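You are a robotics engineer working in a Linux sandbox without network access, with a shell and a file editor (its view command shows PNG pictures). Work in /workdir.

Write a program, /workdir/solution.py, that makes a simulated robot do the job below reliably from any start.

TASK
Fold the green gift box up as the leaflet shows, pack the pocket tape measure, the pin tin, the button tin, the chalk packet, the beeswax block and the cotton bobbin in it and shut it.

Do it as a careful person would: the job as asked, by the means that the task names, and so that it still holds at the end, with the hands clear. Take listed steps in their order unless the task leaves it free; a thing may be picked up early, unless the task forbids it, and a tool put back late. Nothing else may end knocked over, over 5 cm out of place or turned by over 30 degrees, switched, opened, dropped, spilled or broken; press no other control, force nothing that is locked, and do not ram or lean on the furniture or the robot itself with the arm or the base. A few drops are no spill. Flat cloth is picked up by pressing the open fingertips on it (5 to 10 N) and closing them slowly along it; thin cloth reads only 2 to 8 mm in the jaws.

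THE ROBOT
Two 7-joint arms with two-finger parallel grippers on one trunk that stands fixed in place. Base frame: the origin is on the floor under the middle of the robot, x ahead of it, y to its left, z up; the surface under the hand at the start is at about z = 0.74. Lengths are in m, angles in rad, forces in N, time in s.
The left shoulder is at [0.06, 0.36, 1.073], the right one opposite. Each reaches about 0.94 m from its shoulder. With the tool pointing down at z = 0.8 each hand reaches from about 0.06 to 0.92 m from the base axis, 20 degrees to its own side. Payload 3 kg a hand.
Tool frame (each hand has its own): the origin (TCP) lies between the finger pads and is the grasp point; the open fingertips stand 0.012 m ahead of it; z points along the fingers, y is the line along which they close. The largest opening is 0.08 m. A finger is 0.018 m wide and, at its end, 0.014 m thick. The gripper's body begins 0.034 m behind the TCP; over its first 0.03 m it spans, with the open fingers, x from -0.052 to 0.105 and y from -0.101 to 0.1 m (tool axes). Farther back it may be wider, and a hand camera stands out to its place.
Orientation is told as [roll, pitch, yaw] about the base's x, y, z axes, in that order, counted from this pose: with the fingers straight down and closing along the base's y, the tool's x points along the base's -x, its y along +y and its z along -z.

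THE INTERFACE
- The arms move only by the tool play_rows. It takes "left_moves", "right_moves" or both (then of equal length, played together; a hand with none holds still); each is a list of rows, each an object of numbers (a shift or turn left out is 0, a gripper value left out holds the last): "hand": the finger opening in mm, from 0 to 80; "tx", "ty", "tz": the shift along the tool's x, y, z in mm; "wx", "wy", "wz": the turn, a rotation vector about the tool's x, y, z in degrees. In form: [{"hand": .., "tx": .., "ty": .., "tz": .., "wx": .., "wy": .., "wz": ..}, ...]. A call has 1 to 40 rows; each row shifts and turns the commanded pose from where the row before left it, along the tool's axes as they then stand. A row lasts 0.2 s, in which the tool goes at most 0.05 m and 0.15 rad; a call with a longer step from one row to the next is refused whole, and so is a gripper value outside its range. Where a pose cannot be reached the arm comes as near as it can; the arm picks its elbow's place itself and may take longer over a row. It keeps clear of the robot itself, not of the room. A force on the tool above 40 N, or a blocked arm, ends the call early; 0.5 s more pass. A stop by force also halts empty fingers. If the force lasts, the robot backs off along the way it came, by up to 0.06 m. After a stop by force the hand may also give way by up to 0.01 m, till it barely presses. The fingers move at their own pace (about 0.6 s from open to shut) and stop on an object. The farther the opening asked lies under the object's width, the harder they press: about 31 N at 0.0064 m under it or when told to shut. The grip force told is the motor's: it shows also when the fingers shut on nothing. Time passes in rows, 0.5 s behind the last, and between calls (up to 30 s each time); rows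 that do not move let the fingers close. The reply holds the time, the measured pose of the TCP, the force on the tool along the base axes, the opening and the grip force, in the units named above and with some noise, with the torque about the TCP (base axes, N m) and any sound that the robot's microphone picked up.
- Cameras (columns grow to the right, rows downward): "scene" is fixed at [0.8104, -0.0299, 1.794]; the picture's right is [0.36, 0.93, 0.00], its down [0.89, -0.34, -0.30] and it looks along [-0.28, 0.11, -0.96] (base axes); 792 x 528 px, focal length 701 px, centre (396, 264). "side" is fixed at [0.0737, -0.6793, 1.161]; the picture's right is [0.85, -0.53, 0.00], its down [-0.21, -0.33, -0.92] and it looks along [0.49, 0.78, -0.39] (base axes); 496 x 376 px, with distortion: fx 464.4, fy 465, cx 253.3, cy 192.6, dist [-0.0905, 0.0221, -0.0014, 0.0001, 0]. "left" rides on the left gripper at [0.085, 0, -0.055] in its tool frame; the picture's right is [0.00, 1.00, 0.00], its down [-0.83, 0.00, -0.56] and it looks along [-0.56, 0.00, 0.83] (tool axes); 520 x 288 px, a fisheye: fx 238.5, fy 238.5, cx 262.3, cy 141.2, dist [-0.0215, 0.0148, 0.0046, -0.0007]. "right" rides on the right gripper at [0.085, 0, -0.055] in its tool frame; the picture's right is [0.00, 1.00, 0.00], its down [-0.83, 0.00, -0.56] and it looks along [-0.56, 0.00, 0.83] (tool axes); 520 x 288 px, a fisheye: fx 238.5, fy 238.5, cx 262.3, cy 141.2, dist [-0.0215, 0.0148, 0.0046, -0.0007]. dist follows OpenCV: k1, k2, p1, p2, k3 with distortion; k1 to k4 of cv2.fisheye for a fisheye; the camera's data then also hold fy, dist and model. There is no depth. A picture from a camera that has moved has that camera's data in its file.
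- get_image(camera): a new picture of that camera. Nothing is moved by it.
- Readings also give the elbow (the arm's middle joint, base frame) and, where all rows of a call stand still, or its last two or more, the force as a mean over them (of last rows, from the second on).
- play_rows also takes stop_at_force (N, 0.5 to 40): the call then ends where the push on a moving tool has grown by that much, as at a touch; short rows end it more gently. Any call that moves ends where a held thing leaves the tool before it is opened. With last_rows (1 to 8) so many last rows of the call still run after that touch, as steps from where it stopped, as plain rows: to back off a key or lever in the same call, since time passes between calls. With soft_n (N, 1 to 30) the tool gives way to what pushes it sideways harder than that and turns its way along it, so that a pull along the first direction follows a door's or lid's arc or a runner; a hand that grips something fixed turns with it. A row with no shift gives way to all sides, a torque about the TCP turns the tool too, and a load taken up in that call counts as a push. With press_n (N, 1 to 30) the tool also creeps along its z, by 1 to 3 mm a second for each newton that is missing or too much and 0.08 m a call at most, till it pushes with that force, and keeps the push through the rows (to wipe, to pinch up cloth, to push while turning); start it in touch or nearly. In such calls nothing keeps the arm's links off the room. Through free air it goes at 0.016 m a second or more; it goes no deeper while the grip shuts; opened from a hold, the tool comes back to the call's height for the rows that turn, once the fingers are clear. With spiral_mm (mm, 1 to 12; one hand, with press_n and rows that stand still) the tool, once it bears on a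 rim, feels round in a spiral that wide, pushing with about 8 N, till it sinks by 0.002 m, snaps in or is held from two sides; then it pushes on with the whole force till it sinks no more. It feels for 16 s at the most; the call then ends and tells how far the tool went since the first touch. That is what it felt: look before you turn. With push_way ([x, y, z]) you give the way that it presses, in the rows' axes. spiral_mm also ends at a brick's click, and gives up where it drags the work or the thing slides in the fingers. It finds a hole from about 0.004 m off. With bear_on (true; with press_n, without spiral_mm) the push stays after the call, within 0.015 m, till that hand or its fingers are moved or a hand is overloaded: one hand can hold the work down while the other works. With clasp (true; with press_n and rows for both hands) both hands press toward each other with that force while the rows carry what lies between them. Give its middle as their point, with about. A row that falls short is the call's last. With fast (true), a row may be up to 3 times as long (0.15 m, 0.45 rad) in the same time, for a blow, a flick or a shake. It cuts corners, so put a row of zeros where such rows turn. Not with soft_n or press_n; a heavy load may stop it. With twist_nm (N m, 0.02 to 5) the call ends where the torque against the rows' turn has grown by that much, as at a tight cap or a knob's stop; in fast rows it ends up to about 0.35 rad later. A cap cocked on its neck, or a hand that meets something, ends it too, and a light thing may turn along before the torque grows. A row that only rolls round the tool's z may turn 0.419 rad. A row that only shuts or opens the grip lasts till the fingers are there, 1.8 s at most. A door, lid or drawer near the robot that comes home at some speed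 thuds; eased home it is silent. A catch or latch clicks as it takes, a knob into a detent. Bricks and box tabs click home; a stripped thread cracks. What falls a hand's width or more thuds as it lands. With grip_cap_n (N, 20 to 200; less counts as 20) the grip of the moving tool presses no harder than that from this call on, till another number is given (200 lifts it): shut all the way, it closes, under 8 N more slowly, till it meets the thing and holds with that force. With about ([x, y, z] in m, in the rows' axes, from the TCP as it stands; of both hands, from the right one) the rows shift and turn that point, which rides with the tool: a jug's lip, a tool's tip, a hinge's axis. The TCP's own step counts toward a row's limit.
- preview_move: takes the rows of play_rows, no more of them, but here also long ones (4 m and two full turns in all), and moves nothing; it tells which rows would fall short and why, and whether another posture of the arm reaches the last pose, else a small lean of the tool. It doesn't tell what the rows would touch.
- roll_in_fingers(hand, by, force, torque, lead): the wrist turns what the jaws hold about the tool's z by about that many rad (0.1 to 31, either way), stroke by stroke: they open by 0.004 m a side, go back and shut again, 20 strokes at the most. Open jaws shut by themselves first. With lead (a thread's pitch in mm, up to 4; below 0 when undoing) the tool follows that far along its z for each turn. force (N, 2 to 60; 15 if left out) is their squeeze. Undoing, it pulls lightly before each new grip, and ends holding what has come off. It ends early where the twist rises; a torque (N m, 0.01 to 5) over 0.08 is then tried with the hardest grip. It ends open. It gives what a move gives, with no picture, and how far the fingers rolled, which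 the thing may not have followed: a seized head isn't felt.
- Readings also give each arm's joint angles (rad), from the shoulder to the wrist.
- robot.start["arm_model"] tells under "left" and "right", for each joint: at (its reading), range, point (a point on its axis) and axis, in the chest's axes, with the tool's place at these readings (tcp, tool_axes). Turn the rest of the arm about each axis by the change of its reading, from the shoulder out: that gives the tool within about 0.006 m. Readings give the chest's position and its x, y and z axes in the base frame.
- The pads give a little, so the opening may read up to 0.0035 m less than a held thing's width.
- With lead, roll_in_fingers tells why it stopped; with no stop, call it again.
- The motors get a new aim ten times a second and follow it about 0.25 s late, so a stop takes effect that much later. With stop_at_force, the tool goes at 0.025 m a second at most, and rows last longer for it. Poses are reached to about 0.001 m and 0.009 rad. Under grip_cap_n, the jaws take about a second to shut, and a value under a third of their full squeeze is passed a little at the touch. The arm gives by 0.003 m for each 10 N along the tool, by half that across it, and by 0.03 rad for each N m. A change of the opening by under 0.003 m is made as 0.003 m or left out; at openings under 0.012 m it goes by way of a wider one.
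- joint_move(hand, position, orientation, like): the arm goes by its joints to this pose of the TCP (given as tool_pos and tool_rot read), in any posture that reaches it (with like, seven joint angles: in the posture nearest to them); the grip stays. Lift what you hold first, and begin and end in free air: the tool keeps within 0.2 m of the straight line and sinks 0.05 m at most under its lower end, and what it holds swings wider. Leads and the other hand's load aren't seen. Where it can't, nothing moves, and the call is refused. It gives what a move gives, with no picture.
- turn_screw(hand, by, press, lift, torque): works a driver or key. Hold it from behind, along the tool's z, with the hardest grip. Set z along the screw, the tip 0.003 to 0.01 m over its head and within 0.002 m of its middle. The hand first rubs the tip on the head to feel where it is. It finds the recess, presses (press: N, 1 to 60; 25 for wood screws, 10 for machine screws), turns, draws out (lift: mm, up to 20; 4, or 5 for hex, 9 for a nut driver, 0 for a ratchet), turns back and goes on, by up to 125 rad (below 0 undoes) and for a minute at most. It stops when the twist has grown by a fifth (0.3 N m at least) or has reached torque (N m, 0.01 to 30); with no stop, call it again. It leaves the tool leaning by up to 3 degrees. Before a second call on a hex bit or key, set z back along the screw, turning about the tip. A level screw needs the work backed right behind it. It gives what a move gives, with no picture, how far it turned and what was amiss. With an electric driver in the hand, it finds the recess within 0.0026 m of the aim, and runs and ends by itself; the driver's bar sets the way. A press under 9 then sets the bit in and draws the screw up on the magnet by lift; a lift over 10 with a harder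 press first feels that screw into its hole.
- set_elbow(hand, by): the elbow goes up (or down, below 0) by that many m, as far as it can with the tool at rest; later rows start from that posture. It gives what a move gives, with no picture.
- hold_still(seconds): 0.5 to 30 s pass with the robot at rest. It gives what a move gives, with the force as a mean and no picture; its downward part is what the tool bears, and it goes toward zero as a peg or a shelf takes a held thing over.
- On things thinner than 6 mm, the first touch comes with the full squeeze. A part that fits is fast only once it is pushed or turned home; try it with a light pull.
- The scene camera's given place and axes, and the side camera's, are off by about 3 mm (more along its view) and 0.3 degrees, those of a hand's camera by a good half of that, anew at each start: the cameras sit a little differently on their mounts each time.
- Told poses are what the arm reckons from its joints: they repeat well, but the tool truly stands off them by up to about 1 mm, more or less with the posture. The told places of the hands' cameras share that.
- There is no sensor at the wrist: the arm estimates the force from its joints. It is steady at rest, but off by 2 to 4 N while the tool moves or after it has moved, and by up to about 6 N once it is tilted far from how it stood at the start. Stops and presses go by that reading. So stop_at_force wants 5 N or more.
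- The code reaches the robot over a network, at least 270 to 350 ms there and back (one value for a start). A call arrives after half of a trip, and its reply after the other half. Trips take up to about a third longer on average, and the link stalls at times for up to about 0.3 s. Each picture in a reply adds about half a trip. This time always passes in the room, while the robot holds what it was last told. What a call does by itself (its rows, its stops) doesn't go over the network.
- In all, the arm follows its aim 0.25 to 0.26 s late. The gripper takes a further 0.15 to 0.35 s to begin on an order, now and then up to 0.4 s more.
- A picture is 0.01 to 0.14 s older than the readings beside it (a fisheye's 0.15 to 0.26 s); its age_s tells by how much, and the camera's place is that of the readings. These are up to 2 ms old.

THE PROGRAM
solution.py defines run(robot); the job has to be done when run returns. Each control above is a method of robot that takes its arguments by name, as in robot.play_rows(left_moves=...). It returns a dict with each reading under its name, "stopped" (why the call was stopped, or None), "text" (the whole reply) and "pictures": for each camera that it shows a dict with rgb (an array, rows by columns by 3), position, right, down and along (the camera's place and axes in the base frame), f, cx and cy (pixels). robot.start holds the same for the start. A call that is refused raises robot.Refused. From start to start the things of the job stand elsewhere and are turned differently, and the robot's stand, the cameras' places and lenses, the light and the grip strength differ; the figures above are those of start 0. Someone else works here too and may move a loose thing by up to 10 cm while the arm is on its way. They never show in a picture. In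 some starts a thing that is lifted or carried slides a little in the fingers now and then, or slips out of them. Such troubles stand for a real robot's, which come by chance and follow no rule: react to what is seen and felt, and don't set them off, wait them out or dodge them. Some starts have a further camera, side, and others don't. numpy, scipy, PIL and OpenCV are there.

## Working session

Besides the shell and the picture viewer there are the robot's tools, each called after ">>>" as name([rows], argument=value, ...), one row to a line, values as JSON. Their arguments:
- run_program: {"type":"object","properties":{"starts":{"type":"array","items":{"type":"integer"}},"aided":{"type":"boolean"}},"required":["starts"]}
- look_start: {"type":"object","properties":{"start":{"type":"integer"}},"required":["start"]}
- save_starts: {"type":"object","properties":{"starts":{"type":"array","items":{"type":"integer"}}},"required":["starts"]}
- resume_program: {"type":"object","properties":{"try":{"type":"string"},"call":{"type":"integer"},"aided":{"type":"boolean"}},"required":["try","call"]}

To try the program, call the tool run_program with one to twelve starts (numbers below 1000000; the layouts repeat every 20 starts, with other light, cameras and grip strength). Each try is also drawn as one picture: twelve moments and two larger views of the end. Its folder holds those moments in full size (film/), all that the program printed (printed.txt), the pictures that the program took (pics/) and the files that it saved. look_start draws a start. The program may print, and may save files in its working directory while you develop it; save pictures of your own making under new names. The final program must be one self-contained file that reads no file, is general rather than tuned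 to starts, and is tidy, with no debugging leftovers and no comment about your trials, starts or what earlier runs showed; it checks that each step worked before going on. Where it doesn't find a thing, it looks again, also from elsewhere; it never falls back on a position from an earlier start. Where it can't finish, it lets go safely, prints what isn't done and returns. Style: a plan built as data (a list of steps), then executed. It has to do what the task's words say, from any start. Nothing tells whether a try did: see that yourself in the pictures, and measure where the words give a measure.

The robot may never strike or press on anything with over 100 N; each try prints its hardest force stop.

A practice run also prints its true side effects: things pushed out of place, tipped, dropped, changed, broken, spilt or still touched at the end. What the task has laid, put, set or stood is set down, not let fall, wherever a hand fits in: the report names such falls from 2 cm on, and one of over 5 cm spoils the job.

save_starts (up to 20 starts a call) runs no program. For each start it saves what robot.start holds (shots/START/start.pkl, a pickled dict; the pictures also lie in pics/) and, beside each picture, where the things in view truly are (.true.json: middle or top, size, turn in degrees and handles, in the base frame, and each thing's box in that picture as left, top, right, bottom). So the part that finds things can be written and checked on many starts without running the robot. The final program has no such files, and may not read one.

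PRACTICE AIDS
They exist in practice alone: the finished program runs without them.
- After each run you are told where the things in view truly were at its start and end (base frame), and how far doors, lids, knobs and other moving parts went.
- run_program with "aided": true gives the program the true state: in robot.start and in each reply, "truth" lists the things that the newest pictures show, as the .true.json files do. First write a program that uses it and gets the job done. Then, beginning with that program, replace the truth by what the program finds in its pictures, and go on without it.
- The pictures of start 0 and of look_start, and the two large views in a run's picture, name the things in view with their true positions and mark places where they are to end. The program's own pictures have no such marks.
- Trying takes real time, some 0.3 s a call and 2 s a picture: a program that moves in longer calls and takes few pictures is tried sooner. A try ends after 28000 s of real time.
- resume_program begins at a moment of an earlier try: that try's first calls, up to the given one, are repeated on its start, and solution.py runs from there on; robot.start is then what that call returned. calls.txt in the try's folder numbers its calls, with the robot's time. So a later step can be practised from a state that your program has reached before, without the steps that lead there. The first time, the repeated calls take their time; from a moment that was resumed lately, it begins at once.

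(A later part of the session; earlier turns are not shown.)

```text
truly, at the start (base frame, m): green gift box middle [0.569, 0.038, 0.741], turned 1.0 degrees; pocket tape measure middle [0.498, -0.224, 0.749], turned -35.0 degrees; green gift box inside top [0.569, 0.04, 0.743], turned 1.0 degrees; pin tin middle [0.685, -0.32, 0.748], turned 176.0 degrees; button tin middle [0.643, -0.215, 0.749], turned -112.0 degrees; chalk packet middle [0.756, -0.197, 0.748], turned -85.0 degrees; beeswax block middle [0.773, -0.332, 0.749], turned 100.0 degrees; cotton bobbin middle [0.772, -0.104, 0.749], turned -104.0 degrees; green gift box back wall middle [0.567, 0.145, 0.741], turned to -0.0 degrees (shut 90.0, open 0.0); green gift box left back ear middle [0.451, 0.143, 0.741], turned to 0.0 degrees (shut 90.0, open 0.0); green gift box right back ear middle [0.684, 0.145, 0.741], turned to 0.0 degrees (shut 90.0, open 0.0); green gift box left side middle [0.452, 0.037, 0.741], turned to 0.0 degrees (shut 90.0, open 0.0); green gift box right side middle [0.685, 0.039, 0.741], turned to 0.0 degrees (shut 90.0, open 0.0); green gift box lid middle [0.566, 0.246, 0.741], turned to 0.0 degrees (shut 90.0, open 0.0); green gift box left lid wing middle [0.46, 0.248, 0.741], turned to 0.0 degrees (shut 90.0, open 0.0); green gift box front wall middle [0.57, -0.069, 0.741], turned to -0.0 degrees (shut 90.0, open 0.0)
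truly, at the end (base frame, m): green gift box middle [0.527, 0.039, 0.741], turned 6.0 degrees; pocket tape measure middle [0.478, 0.005, 0.752], turned -38.0 degrees; green gift box inside top [0.527, 0.041, 0.743], turned 6.0 degrees; pin tin middle [0.465, 0.072, 0.751], turned -84.0 degrees; button tin middle [0.582, 0.014, 0.752], turned -111.0 degrees; chalk packet middle [0.577, 0.081, 0.751], turned -83.0 degrees; beeswax block middle [0.518, 0.079, 0.752], turned 97.0 degrees; cotton bobbin middle [0.528, 0.018, 0.752], turned -98.0 degrees; green gift box wall top middle [0.536, -0.039, 0.792], turned to 84.9 degrees (shut 90.0, open 0.0); green gift box front wall middle [0.537, -0.042, 0.767], turned to 89.4 degrees (shut 90.0, open 0.0); green gift box inner wall middle [0.536, -0.035, 0.767], turned to 94.2 degrees (shut 90.0, open 0.0); green gift box lid flap middle [0.535, -0.031, 0.768], turned to 86.2 degrees (shut 90.0, open 0.0); green gift box right front ear middle [0.598, -0.032, 0.767], turned to 89.6 degrees (shut 90.0, open 0.0); green gift box left front ear middle [0.474, -0.046, 0.767], turned to 89.6 degrees (shut 90.0, open 0.0); green gift box lid middle [0.527, 0.046, 0.79], turned to 93.6 degrees (shut 90.0, open 0.0); green gift box left lid wing middle [0.444, 0.034, 0.771], turned to 99.7 degrees (shut 90.0, open 0.0)
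truly, parts that move: green gift box back wall turns from 90 (shut) to 0 (open) degrees: -0 at the start, -3.2 to 90.5 on the way, 87.6 at the end; green gift box left back ear turns from 90 (shut) to 0 (open) degrees: 0 at the start, -8.6 to 145.5 on the way, 89.6 at the end; green gift box right back ear turns from 90 (shut) to 0 (open) degrees: 0 at the start, -8.2 to 144.6 on the way, 89.6 at the end; green gift box left side turns from 90 (shut) to 0 (open) degrees: 0 at the start, 0 to 140.2 on the way, 89.4 at the end; green gift box right side turns from 90 (shut) to 0 (open) degrees: 0 at the start, 0 to 140 on the way, 89.4 at the end; green gift box lid turns from 90 (shut) to 0 (open) degrees: 0 at the start, -0.1 to 93.6 on the way, 93.6 at the end; green gift box left lid wing turns from 90 (shut) to 0 (open) degrees: 0 at the start, 0 to 170.2 on the way, 99.7 at the end; green gift box front wall turns from 90 (shut) to 0 (open) degrees: -0 at the start, -0 to 91.9 on the way, 89.4 at the end
The box is folded, packed and shut.

start 509: the program ran to its end; ended at 1081 s after 431 calls; force stops 0; side effects: none; picture: runs/092_start509/film.png
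truly, at the start (base frame, m): green gift box middle [0.563, 0.165, 0.741], turned 25.0 degrees; pocket tape measure middle [0.691, -0.119, 0.749], turned -133.0 degrees; green gift box inside top [0.562, 0.166, 0.743], turned 25.0 degrees; pin tin middle [0.457, -0.047, 0.748], turned 125.0 degrees; button tin middle [0.612, -0.179, 0.749], turned 175.0 degrees; chalk packet middle [0.463, -0.325, 0.748], turned -7.0 degrees; beeswax block middle [0.49, -0.18, 0.749], turned 165.0 degrees; cotton bobbin middle [0.816, -0.227, 0.749], turned -116.0 degrees; green gift box back wall middle [0.519, 0.262, 0.741], turned to -0.0 degrees (shut 90.0, open 0.0); green gift box left side middle [0.457, 0.116, 0.741], turned to 0.0 degrees (shut 90.0, open 0.0); green gift box right side middle [0.669, 0.213, 0.741], turned to 0.0 degrees (shut 90.0, open 0.0); green gift box left back ear middle [0.413, 0.213, 0.741], turned to 0.0 degrees (shut 90.0, open 0.0); green gift box right back ear middle [0.625, 0.31, 0.741], turned to 0.0 degrees (shut 90.0, open 0.0); green gift box front wall middle [0.608, 0.068, 0.741], turned to -0.0 degrees (shut 90.0, open 0.0); green gift box lid middle [0.476, 0.354, 0.741], turned to -0.0 degrees (shut 90.0, open 0.0); green gift box wall top middle [0.62, 0.042, 0.741], turned to -0.0 degrees (shut 90.0, open 0.0)
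truly, at the end (base frame, m): green gift box middle [0.492, 0.11, 0.741], turned 1.0 degrees; pocket tape measure middle [0.44, 0.08, 0.752], turned -134.0 degrees; green gift box inside top [0.492, 0.112, 0.743], turned 1.0 degrees; pin tin middle [0.433, 0.147, 0.751], turned 91.0 degrees; button tin middle [0.547, 0.079, 0.752], turned 176.0 degrees; chalk packet middle [0.546, 0.147, 0.751], turned 91.0 degrees; beeswax block middle [0.489, 0.151, 0.752], turned -88.0 degrees; cotton bobbin middle [0.491, 0.087, 0.752], turned -119.0 degrees; green gift box wall top middle [0.494, 0.031, 0.792], turned to 82.1 degrees (shut 90.0, open 0.0); green gift box front wall middle [0.494, 0.028, 0.767], turned to 89.5 degrees (shut 90.0, open 0.0); green gift box inner wall middle [0.494, 0.035, 0.768], turned to 97.0 degrees (shut 90.0, open 0.0); green gift box lid flap middle [0.494, 0.04, 0.766], turned to 85.5 degrees (shut 90.0, open 0.0); green gift box right front ear middle [0.556, 0.033, 0.767], turned to 89.6 degrees (shut 90.0, open 0.0); green gift box left front ear middle [0.432, 0.03, 0.767], turned to 89.6 degrees (shut 90.0, open 0.0); green gift box lid middle [0.492, 0.117, 0.789], turned to 94.3 degrees (shut 90.0, open 0.0); green gift box left lid wing middle [0.408, 0.112, 0.77], turned to 98.5 degrees (shut 90.0, open 0.0)
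truly, parts that move: green gift box back wall turns from 90 (shut) to 0 (open) degrees: -0 at the start, -0.3 to 90.5 on the way, 87.6 at the end; green gift box left side turns from 90 (shut) to 0 (open) degrees: 0 at the start, 0 to 140.7 on the way, 89.6 at the end; green gift box right side turns from 90 (shut) to 0 (open) degrees: 0 at the start, 0 to 139.4 on the way, 89.6 at the end; green gift box left back ear turns from 90 (shut) to 0 (open) degrees: 0 at the start, -9.7 to 145.1 on the way, 89.4 at the end; green gift box right back ear turns from 90 (shut) to 0 (open) degrees: 0 at the start, -7 to 146.1 on the way, 89.6 at the end; green gift box front wall turns from 90 (shut) to 0 (open) degrees: -0 at the start, -0 to 91 on the way, 89.5 at the end; green gift box lid turns from 90 (shut) to 0 (open) degrees: -0 at the start, -0 to 94.3 on the way, 94.3 at the end; green gift box wall top turns from 90 (shut) to 0 (open) degrees: -0 at the start, -0 to 95.8 on the way, 82.1 at the end
pack the chalk packet: stopped in row 4 (right hand): the held thing left the tool; the commanded pose is now the measured one
The box is folded, packed and shut.

start 512: the program ran to its end; ended at 983 s after 390 calls; force stops 1, the hardest at 40 N; side effects: none; picture: runs/092_start512/film.png
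truly, at the start (base frame, m): green gift box middle [0.486, 0.119, 0.741], turned 23.0 degrees; pocket tape measure middle [0.473, -0.342, 0.749], turned 171.0 degrees; green gift box inside top [0.485, 0.121, 0.743], turned 23.0 degrees; pin tin middle [0.543, -0.194, 0.748], turned 56.0 degrees; button tin middle [0.7, -0.093, 0.749], turned -128.0 degrees; chalk packet middle [0.332, -0.248, 0.748], turned 45.0 degrees; beeswax block middle [0.586, -0.337, 0.749], turned -23.0 degrees; cotton bobbin middle [0.407, -0.249, 0.749], turned -127.0 degrees; green gift box left side middle [0.378, 0.074, 0.741], turned to 0.0 degrees (shut 90.0, open 0.0); green gift box left front ear middle [0.42, -0.025, 0.741], turned to -0.0 degrees (shut 90.0, open 0.0); green gift box front wall middle [0.527, 0.021, 0.741], turned to -0.0 degrees (shut 90.0, open 0.0); green gift box wall top middle [0.538, -0.005, 0.741], turned to -0.0 degrees (shut 90.0, open 0.0); green gift box left back ear middle [0.337, 0.172, 0.741], turned to 0.0 degrees (shut 90.0, open 0.0); green gift box inner wall middle [0.549, -0.031, 0.741], turned to -0.0 degrees (shut 90.0, open 0.0); green gift box back wall middle [0.444, 0.218, 0.741], turned to -0.0 degrees (shut 90.0, open 0.0); green gift box right side middle [0.593, 0.165, 0.741], turned to 0.0 degrees (shut 90.0, open 0.0)
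truly, at the end (base frame, m): green gift box middle [0.509, 0.112, 0.741], turned 4.0 degrees; pocket tape measure middle [0.462, 0.079, 0.752], turned 175.0 degrees; green gift box inside top [0.509, 0.114, 0.743], turned 4.0 degrees; pin tin middle [0.45, 0.145, 0.751], turned 93.0 degrees; button tin middle [0.567, 0.083, 0.752], turned -126.0 degrees; chalk packet middle [0.564, 0.153, 0.751], turned 94.0 degrees; beeswax block middle [0.507, 0.155, 0.752], turned 94.0 degrees; cotton bobbin middle [0.512, 0.092, 0.752], turned -122.0 degrees; green gift box wall top middle [0.514, 0.034, 0.792], turned to 83.7 degrees (shut 90.0, open 0.0); green gift box front wall middle [0.515, 0.03, 0.767], turned to 89.5 degrees (shut 90.0, open 0.0); green gift box inner wall middle [0.514, 0.038, 0.768], turned to 95.5 degrees (shut 90.0, open 0.0); green gift box lid flap middle [0.514, 0.042, 0.766], turned to 85.4 degrees (shut 90.0, open 0.0); green gift box right front ear middle [0.577, 0.038, 0.767], turned to 89.6 degrees (shut 90.0, open 0.0); green gift box left front ear middle [0.452, 0.029, 0.767], turned to 89.6 degrees (shut 90.0, open 0.0); green gift box lid middle [0.508, 0.119, 0.789], turned to 94.3 degrees (shut 90.0, open 0.0); green gift box left lid wing middle [0.425, 0.11, 0.77], turned to 99.7 degrees (shut 90.0, open 0.0)
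truly, parts that move: green gift box left side turns from 90 (shut) to 0 (open) degrees: 0 at the start, 0 to 141.4 on the way, 89.6 at the end; green gift box left front ear turns from 90 (shut) to 0 (open) degrees: -0 at the start, -11 to 140.1 on the way, 89.6 at the end; green gift box front wall turns from 90 (shut) to 0 (open) degrees: -0 at the start, -0 to 92 on the way, 89.5 at the end; green gift box wall top turns from 90 (shut) to 0 (open) degrees: -0 at the start, -0 to 97 on the way, 83.7 at the end; green gift box left back ear turns from 90 (shut) to 0 (open) degrees: 0 at the start, -11.3 to 143.8 on the way, 89.6 at the end; green gift box inner wall turns from 90 (shut) to 0 (open) degrees: -0 at the start, -0 to 107.8 on the way, 95.5 at the end; green gift box back wall turns from 90 (shut) to 0 (open) degrees: -0 at the start, -0.4 to 90.5 on the way, 87.7 at the end; green gift box right side turns from 90 (shut) to 0 (open) degrees: 0 at the start, 0 to 139.8 on the way, 89.6 at the end
start the flap: stopped in row 6 (left hand): the force on the tool passed its limit at 40 N (the readings are from after the stop); the commanded pose is now the measured one
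The box is folded, packed and shut.

start 513: the program ran to its end; ended at 1133 s after 449 calls; force stops 0; side effects: none; picture: runs/092_start513/film.png
truly, at the start (base frame, m): green gift box middle [0.602, 0.271, 0.741], turned 30.0 degrees; pocket tape measure middle [0.636, -0.077, 0.749], turned 81.0 degrees; green gift box inside top [0.601, 0.272, 0.743], turned 30.0 degrees; pin tin middle [0.776, -0.123, 0.748], turned 25.0 degrees; button tin middle [0.561, -0.007, 0.749], turned 72.0 degrees; chalk packet middle [0.719, 0.041, 0.748], turned -55.0 degrees; beeswax block middle [0.819, -0.049, 0.749], turned 16.0 degrees; cotton bobbin middle [0.691, -0.161, 0.749], turned -66.0 degrees; green gift box left side middle [0.501, 0.212, 0.741], turned to 0.0 degrees (shut 90.0, open 0.0); green gift box left front ear middle [0.555, 0.119, 0.741], turned to -0.0 degrees (shut 90.0, open 0.0); green gift box front wall middle [0.656, 0.178, 0.741], turned to -0.0 degrees (shut 90.0, open 0.0); green gift box left back ear middle [0.448, 0.304, 0.741], turned to 0.0 degrees (shut 90.0, open 0.0); green gift box wall top middle [0.67, 0.154, 0.741], turned to -0.0 degrees (shut 90.0, open 0.0); green gift box back wall middle [0.548, 0.363, 0.741], turned to -0.0 degrees (shut 90.0, open 0.0); green gift box inner wall middle [0.684, 0.13, 0.741], turned to -0.0 degrees (shut 90.0, open 0.0); green gift box right side middle [0.703, 0.329, 0.741], turned to 0.0 degrees (shut 90.0, open 0.0)
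truly, at the end (base frame, m): green gift box middle [0.541, 0.136, 0.741], turned 9.0 degrees; pocket tape measure middle [0.495, 0.099, 0.752], turned 87.0 degrees; green gift box inside top [0.54, 0.137, 0.743], turned 9.0 degrees; pin tin middle [0.478, 0.163, 0.751], turned 99.0 degrees; button tin middle [0.599, 0.114, 0.752], turned 69.0 degrees; chalk packet middle [0.591, 0.182, 0.751], turned -81.0 degrees; beeswax block middle [0.533, 0.177, 0.752], turned 99.0 degrees; cotton bobbin middle [0.545, 0.117, 0.752], turned -69.0 degrees; green gift box wall top middle [0.553, 0.058, 0.792], turned to 83.2 degrees (shut 90.0, open 0.0); green gift box front wall middle [0.553, 0.055, 0.767], turned to 89.5 degrees (shut 90.0, open 0.0); green gift box inner wall middle [0.552, 0.062, 0.768], turned to 95.9 degrees (shut 90.0, open 0.0); green gift box lid flap middle [0.551, 0.066, 0.767], turned to 86.0 degrees (shut 90.0, open 0.0); green gift box left front ear middle [0.491, 0.049, 0.767], turned to 89.6 degrees (shut 90.0, open 0.0); green gift box right front ear middle [0.614, 0.068, 0.767], turned to 89.6 degrees (shut 90.0, open 0.0); green gift box lid middle [0.54, 0.143, 0.79], turned to 93.8 degrees (shut 90.0, open 0.0); green gift box left lid wing middle [0.457, 0.127, 0.77], turned to 97.7 degrees (shut 90.0, open 0.0)
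truly, parts that move: green gift box left side turns from 90 (shut) to 0 (open) degrees: 0 at the start, -0.2 to 139.3 on the way, 89.5 at the end; green gift box left front ear turns from 90 (shut) to 0 (open) degrees: -0 at the start, -6.7 to 139.4 on the way, 89.6 at the end; green gift box front wall turns from 90 (shut) to 0 (open) degrees: -0 at the start, -0 to 92.8 on the way, 89.5 at the end; green gift box left back ear turns from 90 (shut) to 0 (open) degrees: 0 at the start, -6.8 to 142.4 on the way, 89.5 at the end; green gift box wall top turns from 90 (shut) to 0 (open) degrees: -0 at the start, -0 to 96.9 on the way, 83.2 at the end; green gift box back wall turns from 90 (shut) to 0 (open) degrees: -0 at the start, -0.6 to 90.5 on the way, 87.6 at the end; green gift box inner wall turns from 90 (shut) to 0 (open) degrees: -0 at the start, -0 to 102.8 on the way, 95.9 at the end; green gift box right side turns from 90 (shut) to 0 (open) degrees: 0 at the start, 0 to 139.5 on the way, 89.5 at the end
The box is folded, packed and shut.

start 515: the program ran to its end; ended at 907 s after 367 calls; force stops 0; side effects: none; picture: runs/092_start515/film.png
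truly, at the start (base frame, m): green gift box middle [0.637, 0.104, 0.741], turned 8.0 degrees; pocket tape measure middle [0.667, -0.346, 0.749], turned -119.0 degrees; green gift box inside top [0.637, 0.105, 0.743], turned 8.0 degrees; pin tin middle [0.56, -0.366, 0.748], turned 78.0 degrees; button tin middle [0.505, -0.202, 0.749], turned 118.0 degrees; chalk packet middle [0.435, -0.337, 0.748], turned 167.0 degrees; beeswax block middle [0.651, -0.173, 0.749], turned -89.0 degrees; cotton bobbin middle [0.714, -0.271, 0.749], turned -9.0 degrees; green gift box left side middle [0.521, 0.087, 0.741], turned to 0.0 degrees (shut 90.0, open 0.0); green gift box left front ear middle [0.537, -0.019, 0.741], turned to -0.0 degrees (shut 90.0, open 0.0); green gift box left back ear middle [0.507, 0.193, 0.741], turned to 0.0 degrees (shut 90.0, open 0.0); green gift box inner wall middle [0.66, -0.058, 0.741], turned to -0.0 degrees (shut 90.0, open 0.0); green gift box front wall middle [0.652, -0.002, 0.741], turned to -0.0 degrees (shut 90.0, open 0.0); green gift box wall top middle [0.656, -0.03, 0.741], turned to -0.0 degrees (shut 90.0, open 0.0); green gift box back wall middle [0.622, 0.209, 0.741], turned to -0.0 degrees (shut 90.0, open 0.0); green gift box left lid wing middle [0.502, 0.298, 0.741], turned to 0.0 degrees (shut 90.0, open 0.0)
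truly, at the end (base frame, m): green gift box middle [0.562, 0.067, 0.741], turned 4.0 degrees; pocket tape measure middle [0.512, 0.036, 0.752], turned -130.0 degrees; green gift box inside top [0.562, 0.069, 0.743], turned 4.0 degrees; pin tin middle [0.504, 0.101, 0.751], turned 94.0 degrees; button tin middle [0.619, 0.039, 0.752], turned 121.0 degrees; chalk packet middle [0.618, 0.106, 0.751], turned -86.0 degrees; beeswax block middle [0.56, 0.109, 0.752], turned -86.0 degrees; cotton bobbin middle [0.565, 0.048, 0.752], turned -8.0 degrees; green gift box wall top middle [0.567, -0.011, 0.792], turned to 83.6 degrees (shut 90.0, open 0.0); green gift box front wall middle [0.567, -0.014, 0.767], turned to 89.5 degrees (shut 90.0, open 0.0); green gift box lid flap middle [0.566, -0.003, 0.769], turned to 86.7 degrees (shut 90.0, open 0.0); green gift box inner wall middle [0.567, -0.007, 0.768], turned to 95.5 degrees (shut 90.0, open 0.0); green gift box right front ear middle [0.629, -0.007, 0.767], turned to 89.6 degrees (shut 90.0, open 0.0); green gift box left front ear middle [0.504, -0.015, 0.767], turned to 89.6 degrees (shut 90.0, open 0.0); green gift box lid middle [0.561, 0.075, 0.791], turned to 93.0 degrees (shut 90.0, open 0.0); green gift box right lid wing middle [0.648, 0.077, 0.771], turned to 90.2 degrees (shut 90.0, open 0.0)
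truly, parts that move: green gift box left side turns from 90 (shut) to 0 (open) degrees: 0 at the start, 0 to 141.5 on the way, 89.3 at the end; green gift box left front ear turns from 90 (shut) to 0 (open) degrees: -0 at the start, -11.1 to 139.1 on the way, 89.6 at the end; green gift box left back ear turns from 90 (shut) to 0 (open) degrees: 0 at the start, -11.4 to 142.3 on the way, 89.5 at the end; green gift box inner wall turns from 90 (shut) to 0 (open) degrees: -0 at the start, -0 to 104.7 on the way, 95.5 at the end; green gift box front wall turns from 90 (shut) to 0 (open) degrees: -0 at the start, -0 to 90.5 on the way, 89.5 at the end; green gift box wall top turns from 90 (shut) to 0 (open) degrees: -0 at the start, -0 to 96.8 on the way, 83.6 at the end; green gift box back wall turns from 90 (shut) to 0 (open) degrees: -0 at the start, -0.6 to 90.5 on the way, 87.5 at the end; green gift box left lid wing turns from 90 (shut) to 0 (open) degrees: 0 at the start, 0 to 154.9 on the way, 90.2 at the end
The box is folded, packed and shut.

start 516: the program ran to its end; ended at 974 s after 394 calls; force stops 0; side effects: none; picture: runs/092_start516/film.png
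truly, at the start (base frame, m): green gift box middle [0.509, 0.208, 0.741], turned 19.0 degrees; pocket tape measure middle [0.35, -0.023, 0.749], turned -113.0 degrees; green gift box inside top [0.509, 0.209, 0.743], turned 19.0 degrees; pin tin middle [0.459, -0.241, 0.748], turned -135.0 degrees; button tin middle [0.349, -0.13, 0.749], turned 118.0 degrees; chalk packet middle [0.636, -0.178, 0.748], turned 127.0 degrees; beeswax block middle [0.524, -0.093, 0.749], turned -106.0 degrees; cotton bobbin middle [0.442, -0.161, 0.749], turned 69.0 degrees; leaflet middle [0.771, 0.281, 0.873], turned -83.0 degrees; green gift box right side middle [0.62, 0.246, 0.741], turned to 0.0 degrees (shut 90.0, open 0.0); green gift box right front ear middle [0.654, 0.144, 0.741], turned to -0.0 degrees (shut 90.0, open 0.0); green gift box front wall middle [0.544, 0.107, 0.741], turned to -0.0 degrees (shut 90.0, open 0.0); green gift box wall top middle [0.553, 0.08, 0.741], turned to -0.0 degrees (shut 90.0, open 0.0); green gift box right back ear middle [0.585, 0.346, 0.741], turned to 0.0 degrees (shut 90.0, open 0.0); green gift box back wall middle [0.474, 0.309, 0.741], turned to -0.0 degrees (shut 90.0, open 0.0); green gift box inner wall middle [0.562, 0.054, 0.741], turned to -0.0 degrees (shut 90.0, open 0.0)
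truly, at the end (base frame, m): green gift box middle [0.443, 0.152, 0.741], turned 4.0 degrees; pocket tape measure middle [0.395, 0.121, 0.752], turned -113.0 degrees; green gift box inside top [0.443, 0.154, 0.743], turned 4.0 degrees; pin tin middle [0.385, 0.185, 0.751], turned -86.0 degrees; button tin middle [0.5, 0.126, 0.752], turned 121.0 degrees; chalk packet middle [0.498, 0.193, 0.751], turned -86.0 degrees; beeswax block middle [0.441, 0.194, 0.752], turned -86.0 degrees; cotton bobbin middle [0.444, 0.133, 0.752], turned 65.0 degrees; green gift box wall top middle [0.448, 0.074, 0.792], turned to 83.0 degrees (shut 90.0, open 0.0); green gift box front wall middle [0.448, 0.071, 0.767], turned to 89.5 degrees (shut 90.0, open 0.0); green gift box lid flap middle [0.448, 0.082, 0.769], turned to 86.6 degrees (shut 90.0, open 0.0); green gift box inner wall middle [0.448, 0.078, 0.768], turned to 96.1 degrees (shut 90.0, open 0.0); green gift box right front ear middle [0.511, 0.078, 0.767], turned to 89.6 degrees (shut 90.0, open 0.0); green gift box left front ear middle [0.386, 0.07, 0.767], turned to 89.6 degrees (shut 90.0, open 0.0); green gift box lid middle [0.442, 0.159, 0.791], turned to 93.1 degrees (shut 90.0, open 0.0); green gift box right lid wing middle [0.529, 0.162, 0.771], turned to 90.6 degrees (shut 90.0, open 0.0)
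truly, parts that move: green gift box right side turns from 90 (shut) to 0 (open) degrees: 0 at the start, 0 to 139.4 on the way, 89.3 at the end; green gift box right front ear turns from 90 (shut) to 0 (open) degrees: -0 at the start, -6.8 to 140.7 on the way, 89.6 at the end; green gift box front wall turns from 90 (shut) to 0 (open) degrees: -0 at the start, -0 to 92.2 on the way, 89.5 at the end; green gift box wall top turns from 90 (shut) to 0 (open) degrees: -0 at the start, -0 to 96.9 on the way, 83 at the end; green gift box right back ear turns from 90 (shut) to 0 (open) degrees: 0 at the start, -7 to 143.8 on the way, 89.5 at the end; green gift box back wall turns from 90 (shut) to 0 (open) degrees: -0 at the start, -0.5 to 90.5 on the way, 87.5 at the end; green gift box inner wall turns from 90 (shut) to 0 (open) degrees: -0 at the start, -0 to 105.9 on the way, 96.1 at the end; green gift box left back ear turns from 90 (shut) to 0 (open) degrees: 0 at the start, -9 to 143.6 on the way, 89.4 at the end
The box is folded, packed and shut.

start 518: the program ran to its end; ended at 1019 s after 406 calls; force stops 0; side effects: none; picture: runs/092_start518/film.png
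truly, at the start (base frame, m): green gift box middle [0.569, 0.183, 0.741], turned 12.0 degrees; pocket tape measure middle [0.439, -0.01, 0.749], turned -156.0 degrees; green gift box inside top [0.569, 0.185, 0.743], turned 12.0 degrees; pin tin middle [0.516, -0.093, 0.748], turned 19.0 degrees; button tin middle [0.626, -0.182, 0.749], turned -162.0 degrees; chalk packet middle [0.622, -0.295, 0.748], turned -127.0 degrees; beeswax block middle [0.589, -0.087, 0.749], turned 72.0 degrees; cotton bobbin middle [0.709, -0.197, 0.749], turned -154.0 degrees; leaflet middle [0.858, 0.09, 0.873], turned -89.0 degrees; green gift box right side middle [0.684, 0.208, 0.741], turned to 0.0 degrees (shut 90.0, open 0.0); green gift box right front ear middle [0.706, 0.103, 0.741], turned to -0.0 degrees (shut 90.0, open 0.0); green gift box front wall middle [0.592, 0.079, 0.741], turned to -0.0 degrees (shut 90.0, open 0.0); green gift box wall top middle [0.598, 0.051, 0.741], turned to -0.0 degrees (shut 90.0, open 0.0); green gift box right back ear middle [0.661, 0.312, 0.741], turned to 0.0 degrees (shut 90.0, open 0.0); green gift box inner wall middle [0.603, 0.024, 0.741], turned to -0.0 degrees (shut 90.0, open 0.0); green gift box back wall middle [0.547, 0.288, 0.741], turned to -0.0 degrees (shut 90.0, open 0.0)
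truly, at the end (base frame, m): green gift box middle [0.489, 0.136, 0.741], turned 4.0 degrees; pocket tape measure middle [0.44, 0.1, 0.752], turned -162.0 degrees; green gift box inside top [0.489, 0.138, 0.743], turned 4.0 degrees; pin tin middle [0.428, 0.17, 0.751], turned 94.0 degrees; button tin middle [0.545, 0.107, 0.752], turned -154.0 degrees; chalk packet middle [0.543, 0.178, 0.751], turned -86.0 degrees; beeswax block middle [0.485, 0.176, 0.752], turned 94.0 degrees; cotton bobbin middle [0.492, 0.116, 0.752], turned -160.0 degrees; green gift box wall top middle [0.495, 0.058, 0.792], turned to 85.4 degrees (shut 90.0, open 0.0); green gift box front wall middle [0.495, 0.054, 0.767], turned to 89.4 degrees (shut 90.0, open 0.0); green gift box inner wall middle [0.495, 0.062, 0.767], turned to 93.7 degrees (shut 90.0, open 0.0); green gift box lid flap middle [0.494, 0.066, 0.768], turned to 86.2 degrees (shut 90.0, open 0.0); green gift box right front ear middle [0.557, 0.062, 0.767], turned to 89.6 degrees (shut 90.0, open 0.0); green gift box left front ear middle [0.433, 0.054, 0.767], turned to 89.6 degrees (shut 90.0, open 0.0); green gift box lid middle [0.489, 0.143, 0.79], turned to 93.6 degrees (shut 90.0, open 0.0); green gift box right lid wing middle [0.576, 0.146, 0.771], turned to 90.8 degrees (shut 90.0, open 0.0)
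truly, parts that move: green gift box right side turns from 90 (shut) to 0 (open) degrees: 0 at the start, 0 to 139.8 on the way, 89.4 at the end; green gift box right front ear turns from 90 (shut) to 0 (open) degrees: -0 at the start, -7.6 to 138.3 on the way, 89.6 at the end; green gift box front wall turns from 90 (shut) to 0 (open) degrees: -0 at the start, -0 to 92.3 on the way, 89.4 at the end; green gift box wall top turns from 90 (shut) to 0 (open) degrees: -0 at the start, -0 to 96.9 on the way, 85.4 at the end; green gift box right back ear turns from 90 (shut) to 0 (open) degrees: 0 at the start, -7.9 to 144 on the way, 89.5 at the end; green gift box inner wall turns from 90 (shut) to 0 (open) degrees: -0 at the start, -0 to 104.9 on the way, 93.7 at the end; green gift box back wall turns from 90 (shut) to 0 (open) degrees: -0 at the start, -0.6 to 90.5 on the way, 87.5 at the end; green gift box left back ear turns from 90 (shut) to 0 (open) degrees: 0 at the start, -6.6 to 145 on the way, 89.4 at the end
The box is folded, packed and shut.
```

```bash
cd /workdir; ls; ls runs | tail -20; for s in 500 503 506; do echo == $s; cat runs/092_start$s/printed.txt; ls runs/092_start$s; done
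```

```text
__pycache__
dev
lg.py
mk.py
pics
runs
shots
solution.py
src
start0
tmp
091_start427
091_start428
091_start429
091_start431
091_start432
091_start434
091_start436
091_start438
092_start500
092_start502
092_start503
092_start505
092_start506
092_start507
092_start509
092_start512
092_start513
092_start515
092_start516
092_start518
== 500
pack the pocket tape measure: the pocket tape measure cannot be picked up
pack the pocket tape measure: the pocket tape measure cannot be picked up
pack the pocket tape measure: the pocket tape measure cannot be picked up
pack the pocket tape measure: the pocket tape measure cannot be picked up
pack the pocket tape measure: the pocket tape measure cannot be picked up
Not done: pack the pocket tape measure; pack the pin tin; pack the button tin; pack the chalk packet; pack the beeswax block; pack the cotton bobbin; shut the lid
calls.txt
film
film.png
pics
printed.txt
solution.py
== 503
fold the front wall over the ears: stopped in row 5 (right hand): the force on the tool passed its limit at 44 N (the readings are from after the stop); the commanded pose is now the measured one
fold the front wall over the ears: stopped in row 5 (right hand): the force on the tool passed its limit at 42 N (the readings are from after the stop); the commanded pose is now the measured one
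fold the front wall over the ears: stopped in row 6 (right hand): the force on the tool passed its limit at 44 N (the readings are from after the stop); the commanded pose is now the measured one
fold the front wall over the ears: stopped in row 4 (right hand): the force on the tool passed its limit at 40 N (the readings are from after the stop); the commanded pose is now the measured one
fold the front wall over the ears: stopped in row 5 (right hand): the force on the tool passed its limit at 43 N (the readings are from after the stop); the commanded pose is now the measured one
Not done: fold the front wall over the ears; slide the lid within reach; turn the far back ear in; turn the near back ear in; crease the near wing; crease the far wing; start the flap; raise the back wall; pack the pocket tape measure; pack the pin tin; pack the button tin; pack the chalk packet; pack the beeswax block; pack the cotton bobbin; shut the lid
calls.txt
film
film.png
pics
printed.txt
solution.py
== 506
fold the front wall over the ears: the tabs do not click into the floor
fold the front wall over the ears: the tabs do not click into the floor
fold the front wall over the ears: the tabs do not click into the floor
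fold the front wall over the ears: the tabs do not click into the floor
fold the front wall over the ears: the tabs do not click into the floor
Not done: fold the front wall over the ears; slide the lid within reach; turn the far back ear in; turn the near back ear in; crease the near wing; crease the far wing; start the flap; raise the back wall; pack the pocket tape measure; pack the pin tin; pack the button tin; pack the chalk packet; pack the beeswax block; pack the cotton bobbin; shut the lid
calls.txt
film
film.png
pics
printed.txt
solution.py
```

```bash
cd /workdir; wc -l src/*; cat src/p8_plan.py
```

```text
   55 src/p1_base.py
  125 src/p2_model.py
  216 src/p3_view.py
  105 src/p4_things.py
  171 src/p5_arms.py
  203 src/p6_job.py
  566 src/p7_steps.py
   77 src/p8_plan.py
 1518 total


# ---------------------------------------------------------------- the plan

ON_FLOOR = Hold('left', (0, 58, 0), 28, 22)
ON_LID = Hold('left', (0, 152, 0), 26, 18)
ON_LID_END = Hold('left', (14, 278, 0), 28, 22, low_elbow=True)
ON_LID_ROOT = Hold('right', (0, 152, 0), 27, 18)
ON_FRONT_WALL = Hold('right', (0, -78.5, 50), 17, 30)
BY_FRONT_WALL = Hold('right', (0, -77.5, 16))

FRONT_VIEW, TRAY_VIEW, BACK_VIEW, LID_VIEW = (0, -90, 190), (0, 90, 190), (0, 170, 190), (0, 330, 190)

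ROOM_FOR_TRAY = Room([(162, -55), (0, -210)], (30, 130), [(238, -65), (238, 0)], [(x, y) for x in (-10, 10) for y in (-205, -222)])
ROOM_FOR_LID = Room([(-56, 205), (0, 93)], (14, 278), [(226, 255), (200, 130)], [(x, -100) for x in range(-100, 101, 50)])


@dataclass
class Step:
    what: str
    hold: Hold
    action: callable
    arguments: tuple = ()
    options: dict = field(default_factory=dict)


def folding(what, hold, station, name, push, top, least, **how):
    return Step(what, hold, fold, (OTHER[hold.hand], station, name, push, top, least), how)


PLAN = [
    Step('find the blank and the things', None, survey),
    Step('slide the blank within reach', None, make_room, (ROOM_FOR_TRAY, ROOM_FOR_LID)),
    *[folding(f'start the {side} side', ON_FLOOR, (0, -170, 180), f'{side} side', push_panel, 62, 14, length=WALL, along=-55)
      for side in ('far', 'near')],
    *[folding(f'stand the {side} side up', ON_LID, FRONT_VIEW, f'{side} side', push_panel, 147, 78, length=WALL, along=0)
      for side in ('near', 'far')],
    *[folding(f'turn the {side} front ear in', ON_LID, FRONT_VIEW, f'{side} front ear', push_ear, 140, 72)
      for side in ('far', 'near')],
    Step('fold the front wall over the ears', ON_LID, fold_front, (FRONT_VIEW,)),
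    Step('slide the lid within reach', None, make_room, (ROOM_FOR_LID, ROOM_FOR_LID)),
    folding('turn the far back ear in', ON_FRONT_WALL, BACK_VIEW, 'far back ear', push_ear, 140, 72),
    folding('turn the near back ear in', ON_LID_END, TRAY_VIEW, 'near back ear', push_ear, 140, 72),
    folding('crease the near wing', ON_LID_END, TRAY_VIEW, 'near wing', push_panel, 161, 88, length=WING, along=202, lean=0),
    folding('crease the far wing', ON_LID_ROOT, LID_VIEW, 'far wing', push_panel, 161, 88, length=WING, along=250),
    folding('start the flap', ON_LID_ROOT, LID_VIEW, 'flap', push_panel, 55, 14, length=FLAP, along=0),
    Step('raise the back wall', BY_FRONT_WALL, raise_back, ((0, 330, 260),)),
    *[Step(f'pack the {thing.name}', None, pack, (thing,)) for thing in THINGS],
    Step('shut the lid', ON_FRONT_WALL, shut),
]


def carry_out(job, step, tries=5):
    for attempt in range(1, tries + 1):
        try:
            elbow_out = job.arms.left_elbow_out()
            if job.box and (elbow_out < 110 or elbow_out > 290 and step.hold != job.holding):
                job.take_hold(None)
                job.arms.rest('left')
            job.take_hold(step.hold)
            return step.action(job, *step.arguments, **step.options)
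        except (Trouble, job.robot.Refused) as trouble:
            print(f'{step.what}: {trouble}')
            job.clear()
            if attempt == tries:
                raise


def run(robot):
    job = Job(robot)
    for number, step in enumerate(PLAN):
        try:
            carry_out(job, step)
        except (Trouble, robot.Refused):
            print('Not done:', '; '.join(left.what for left in PLAN[number:]))
            return
    print('The box is folded, packed and shut.')
```

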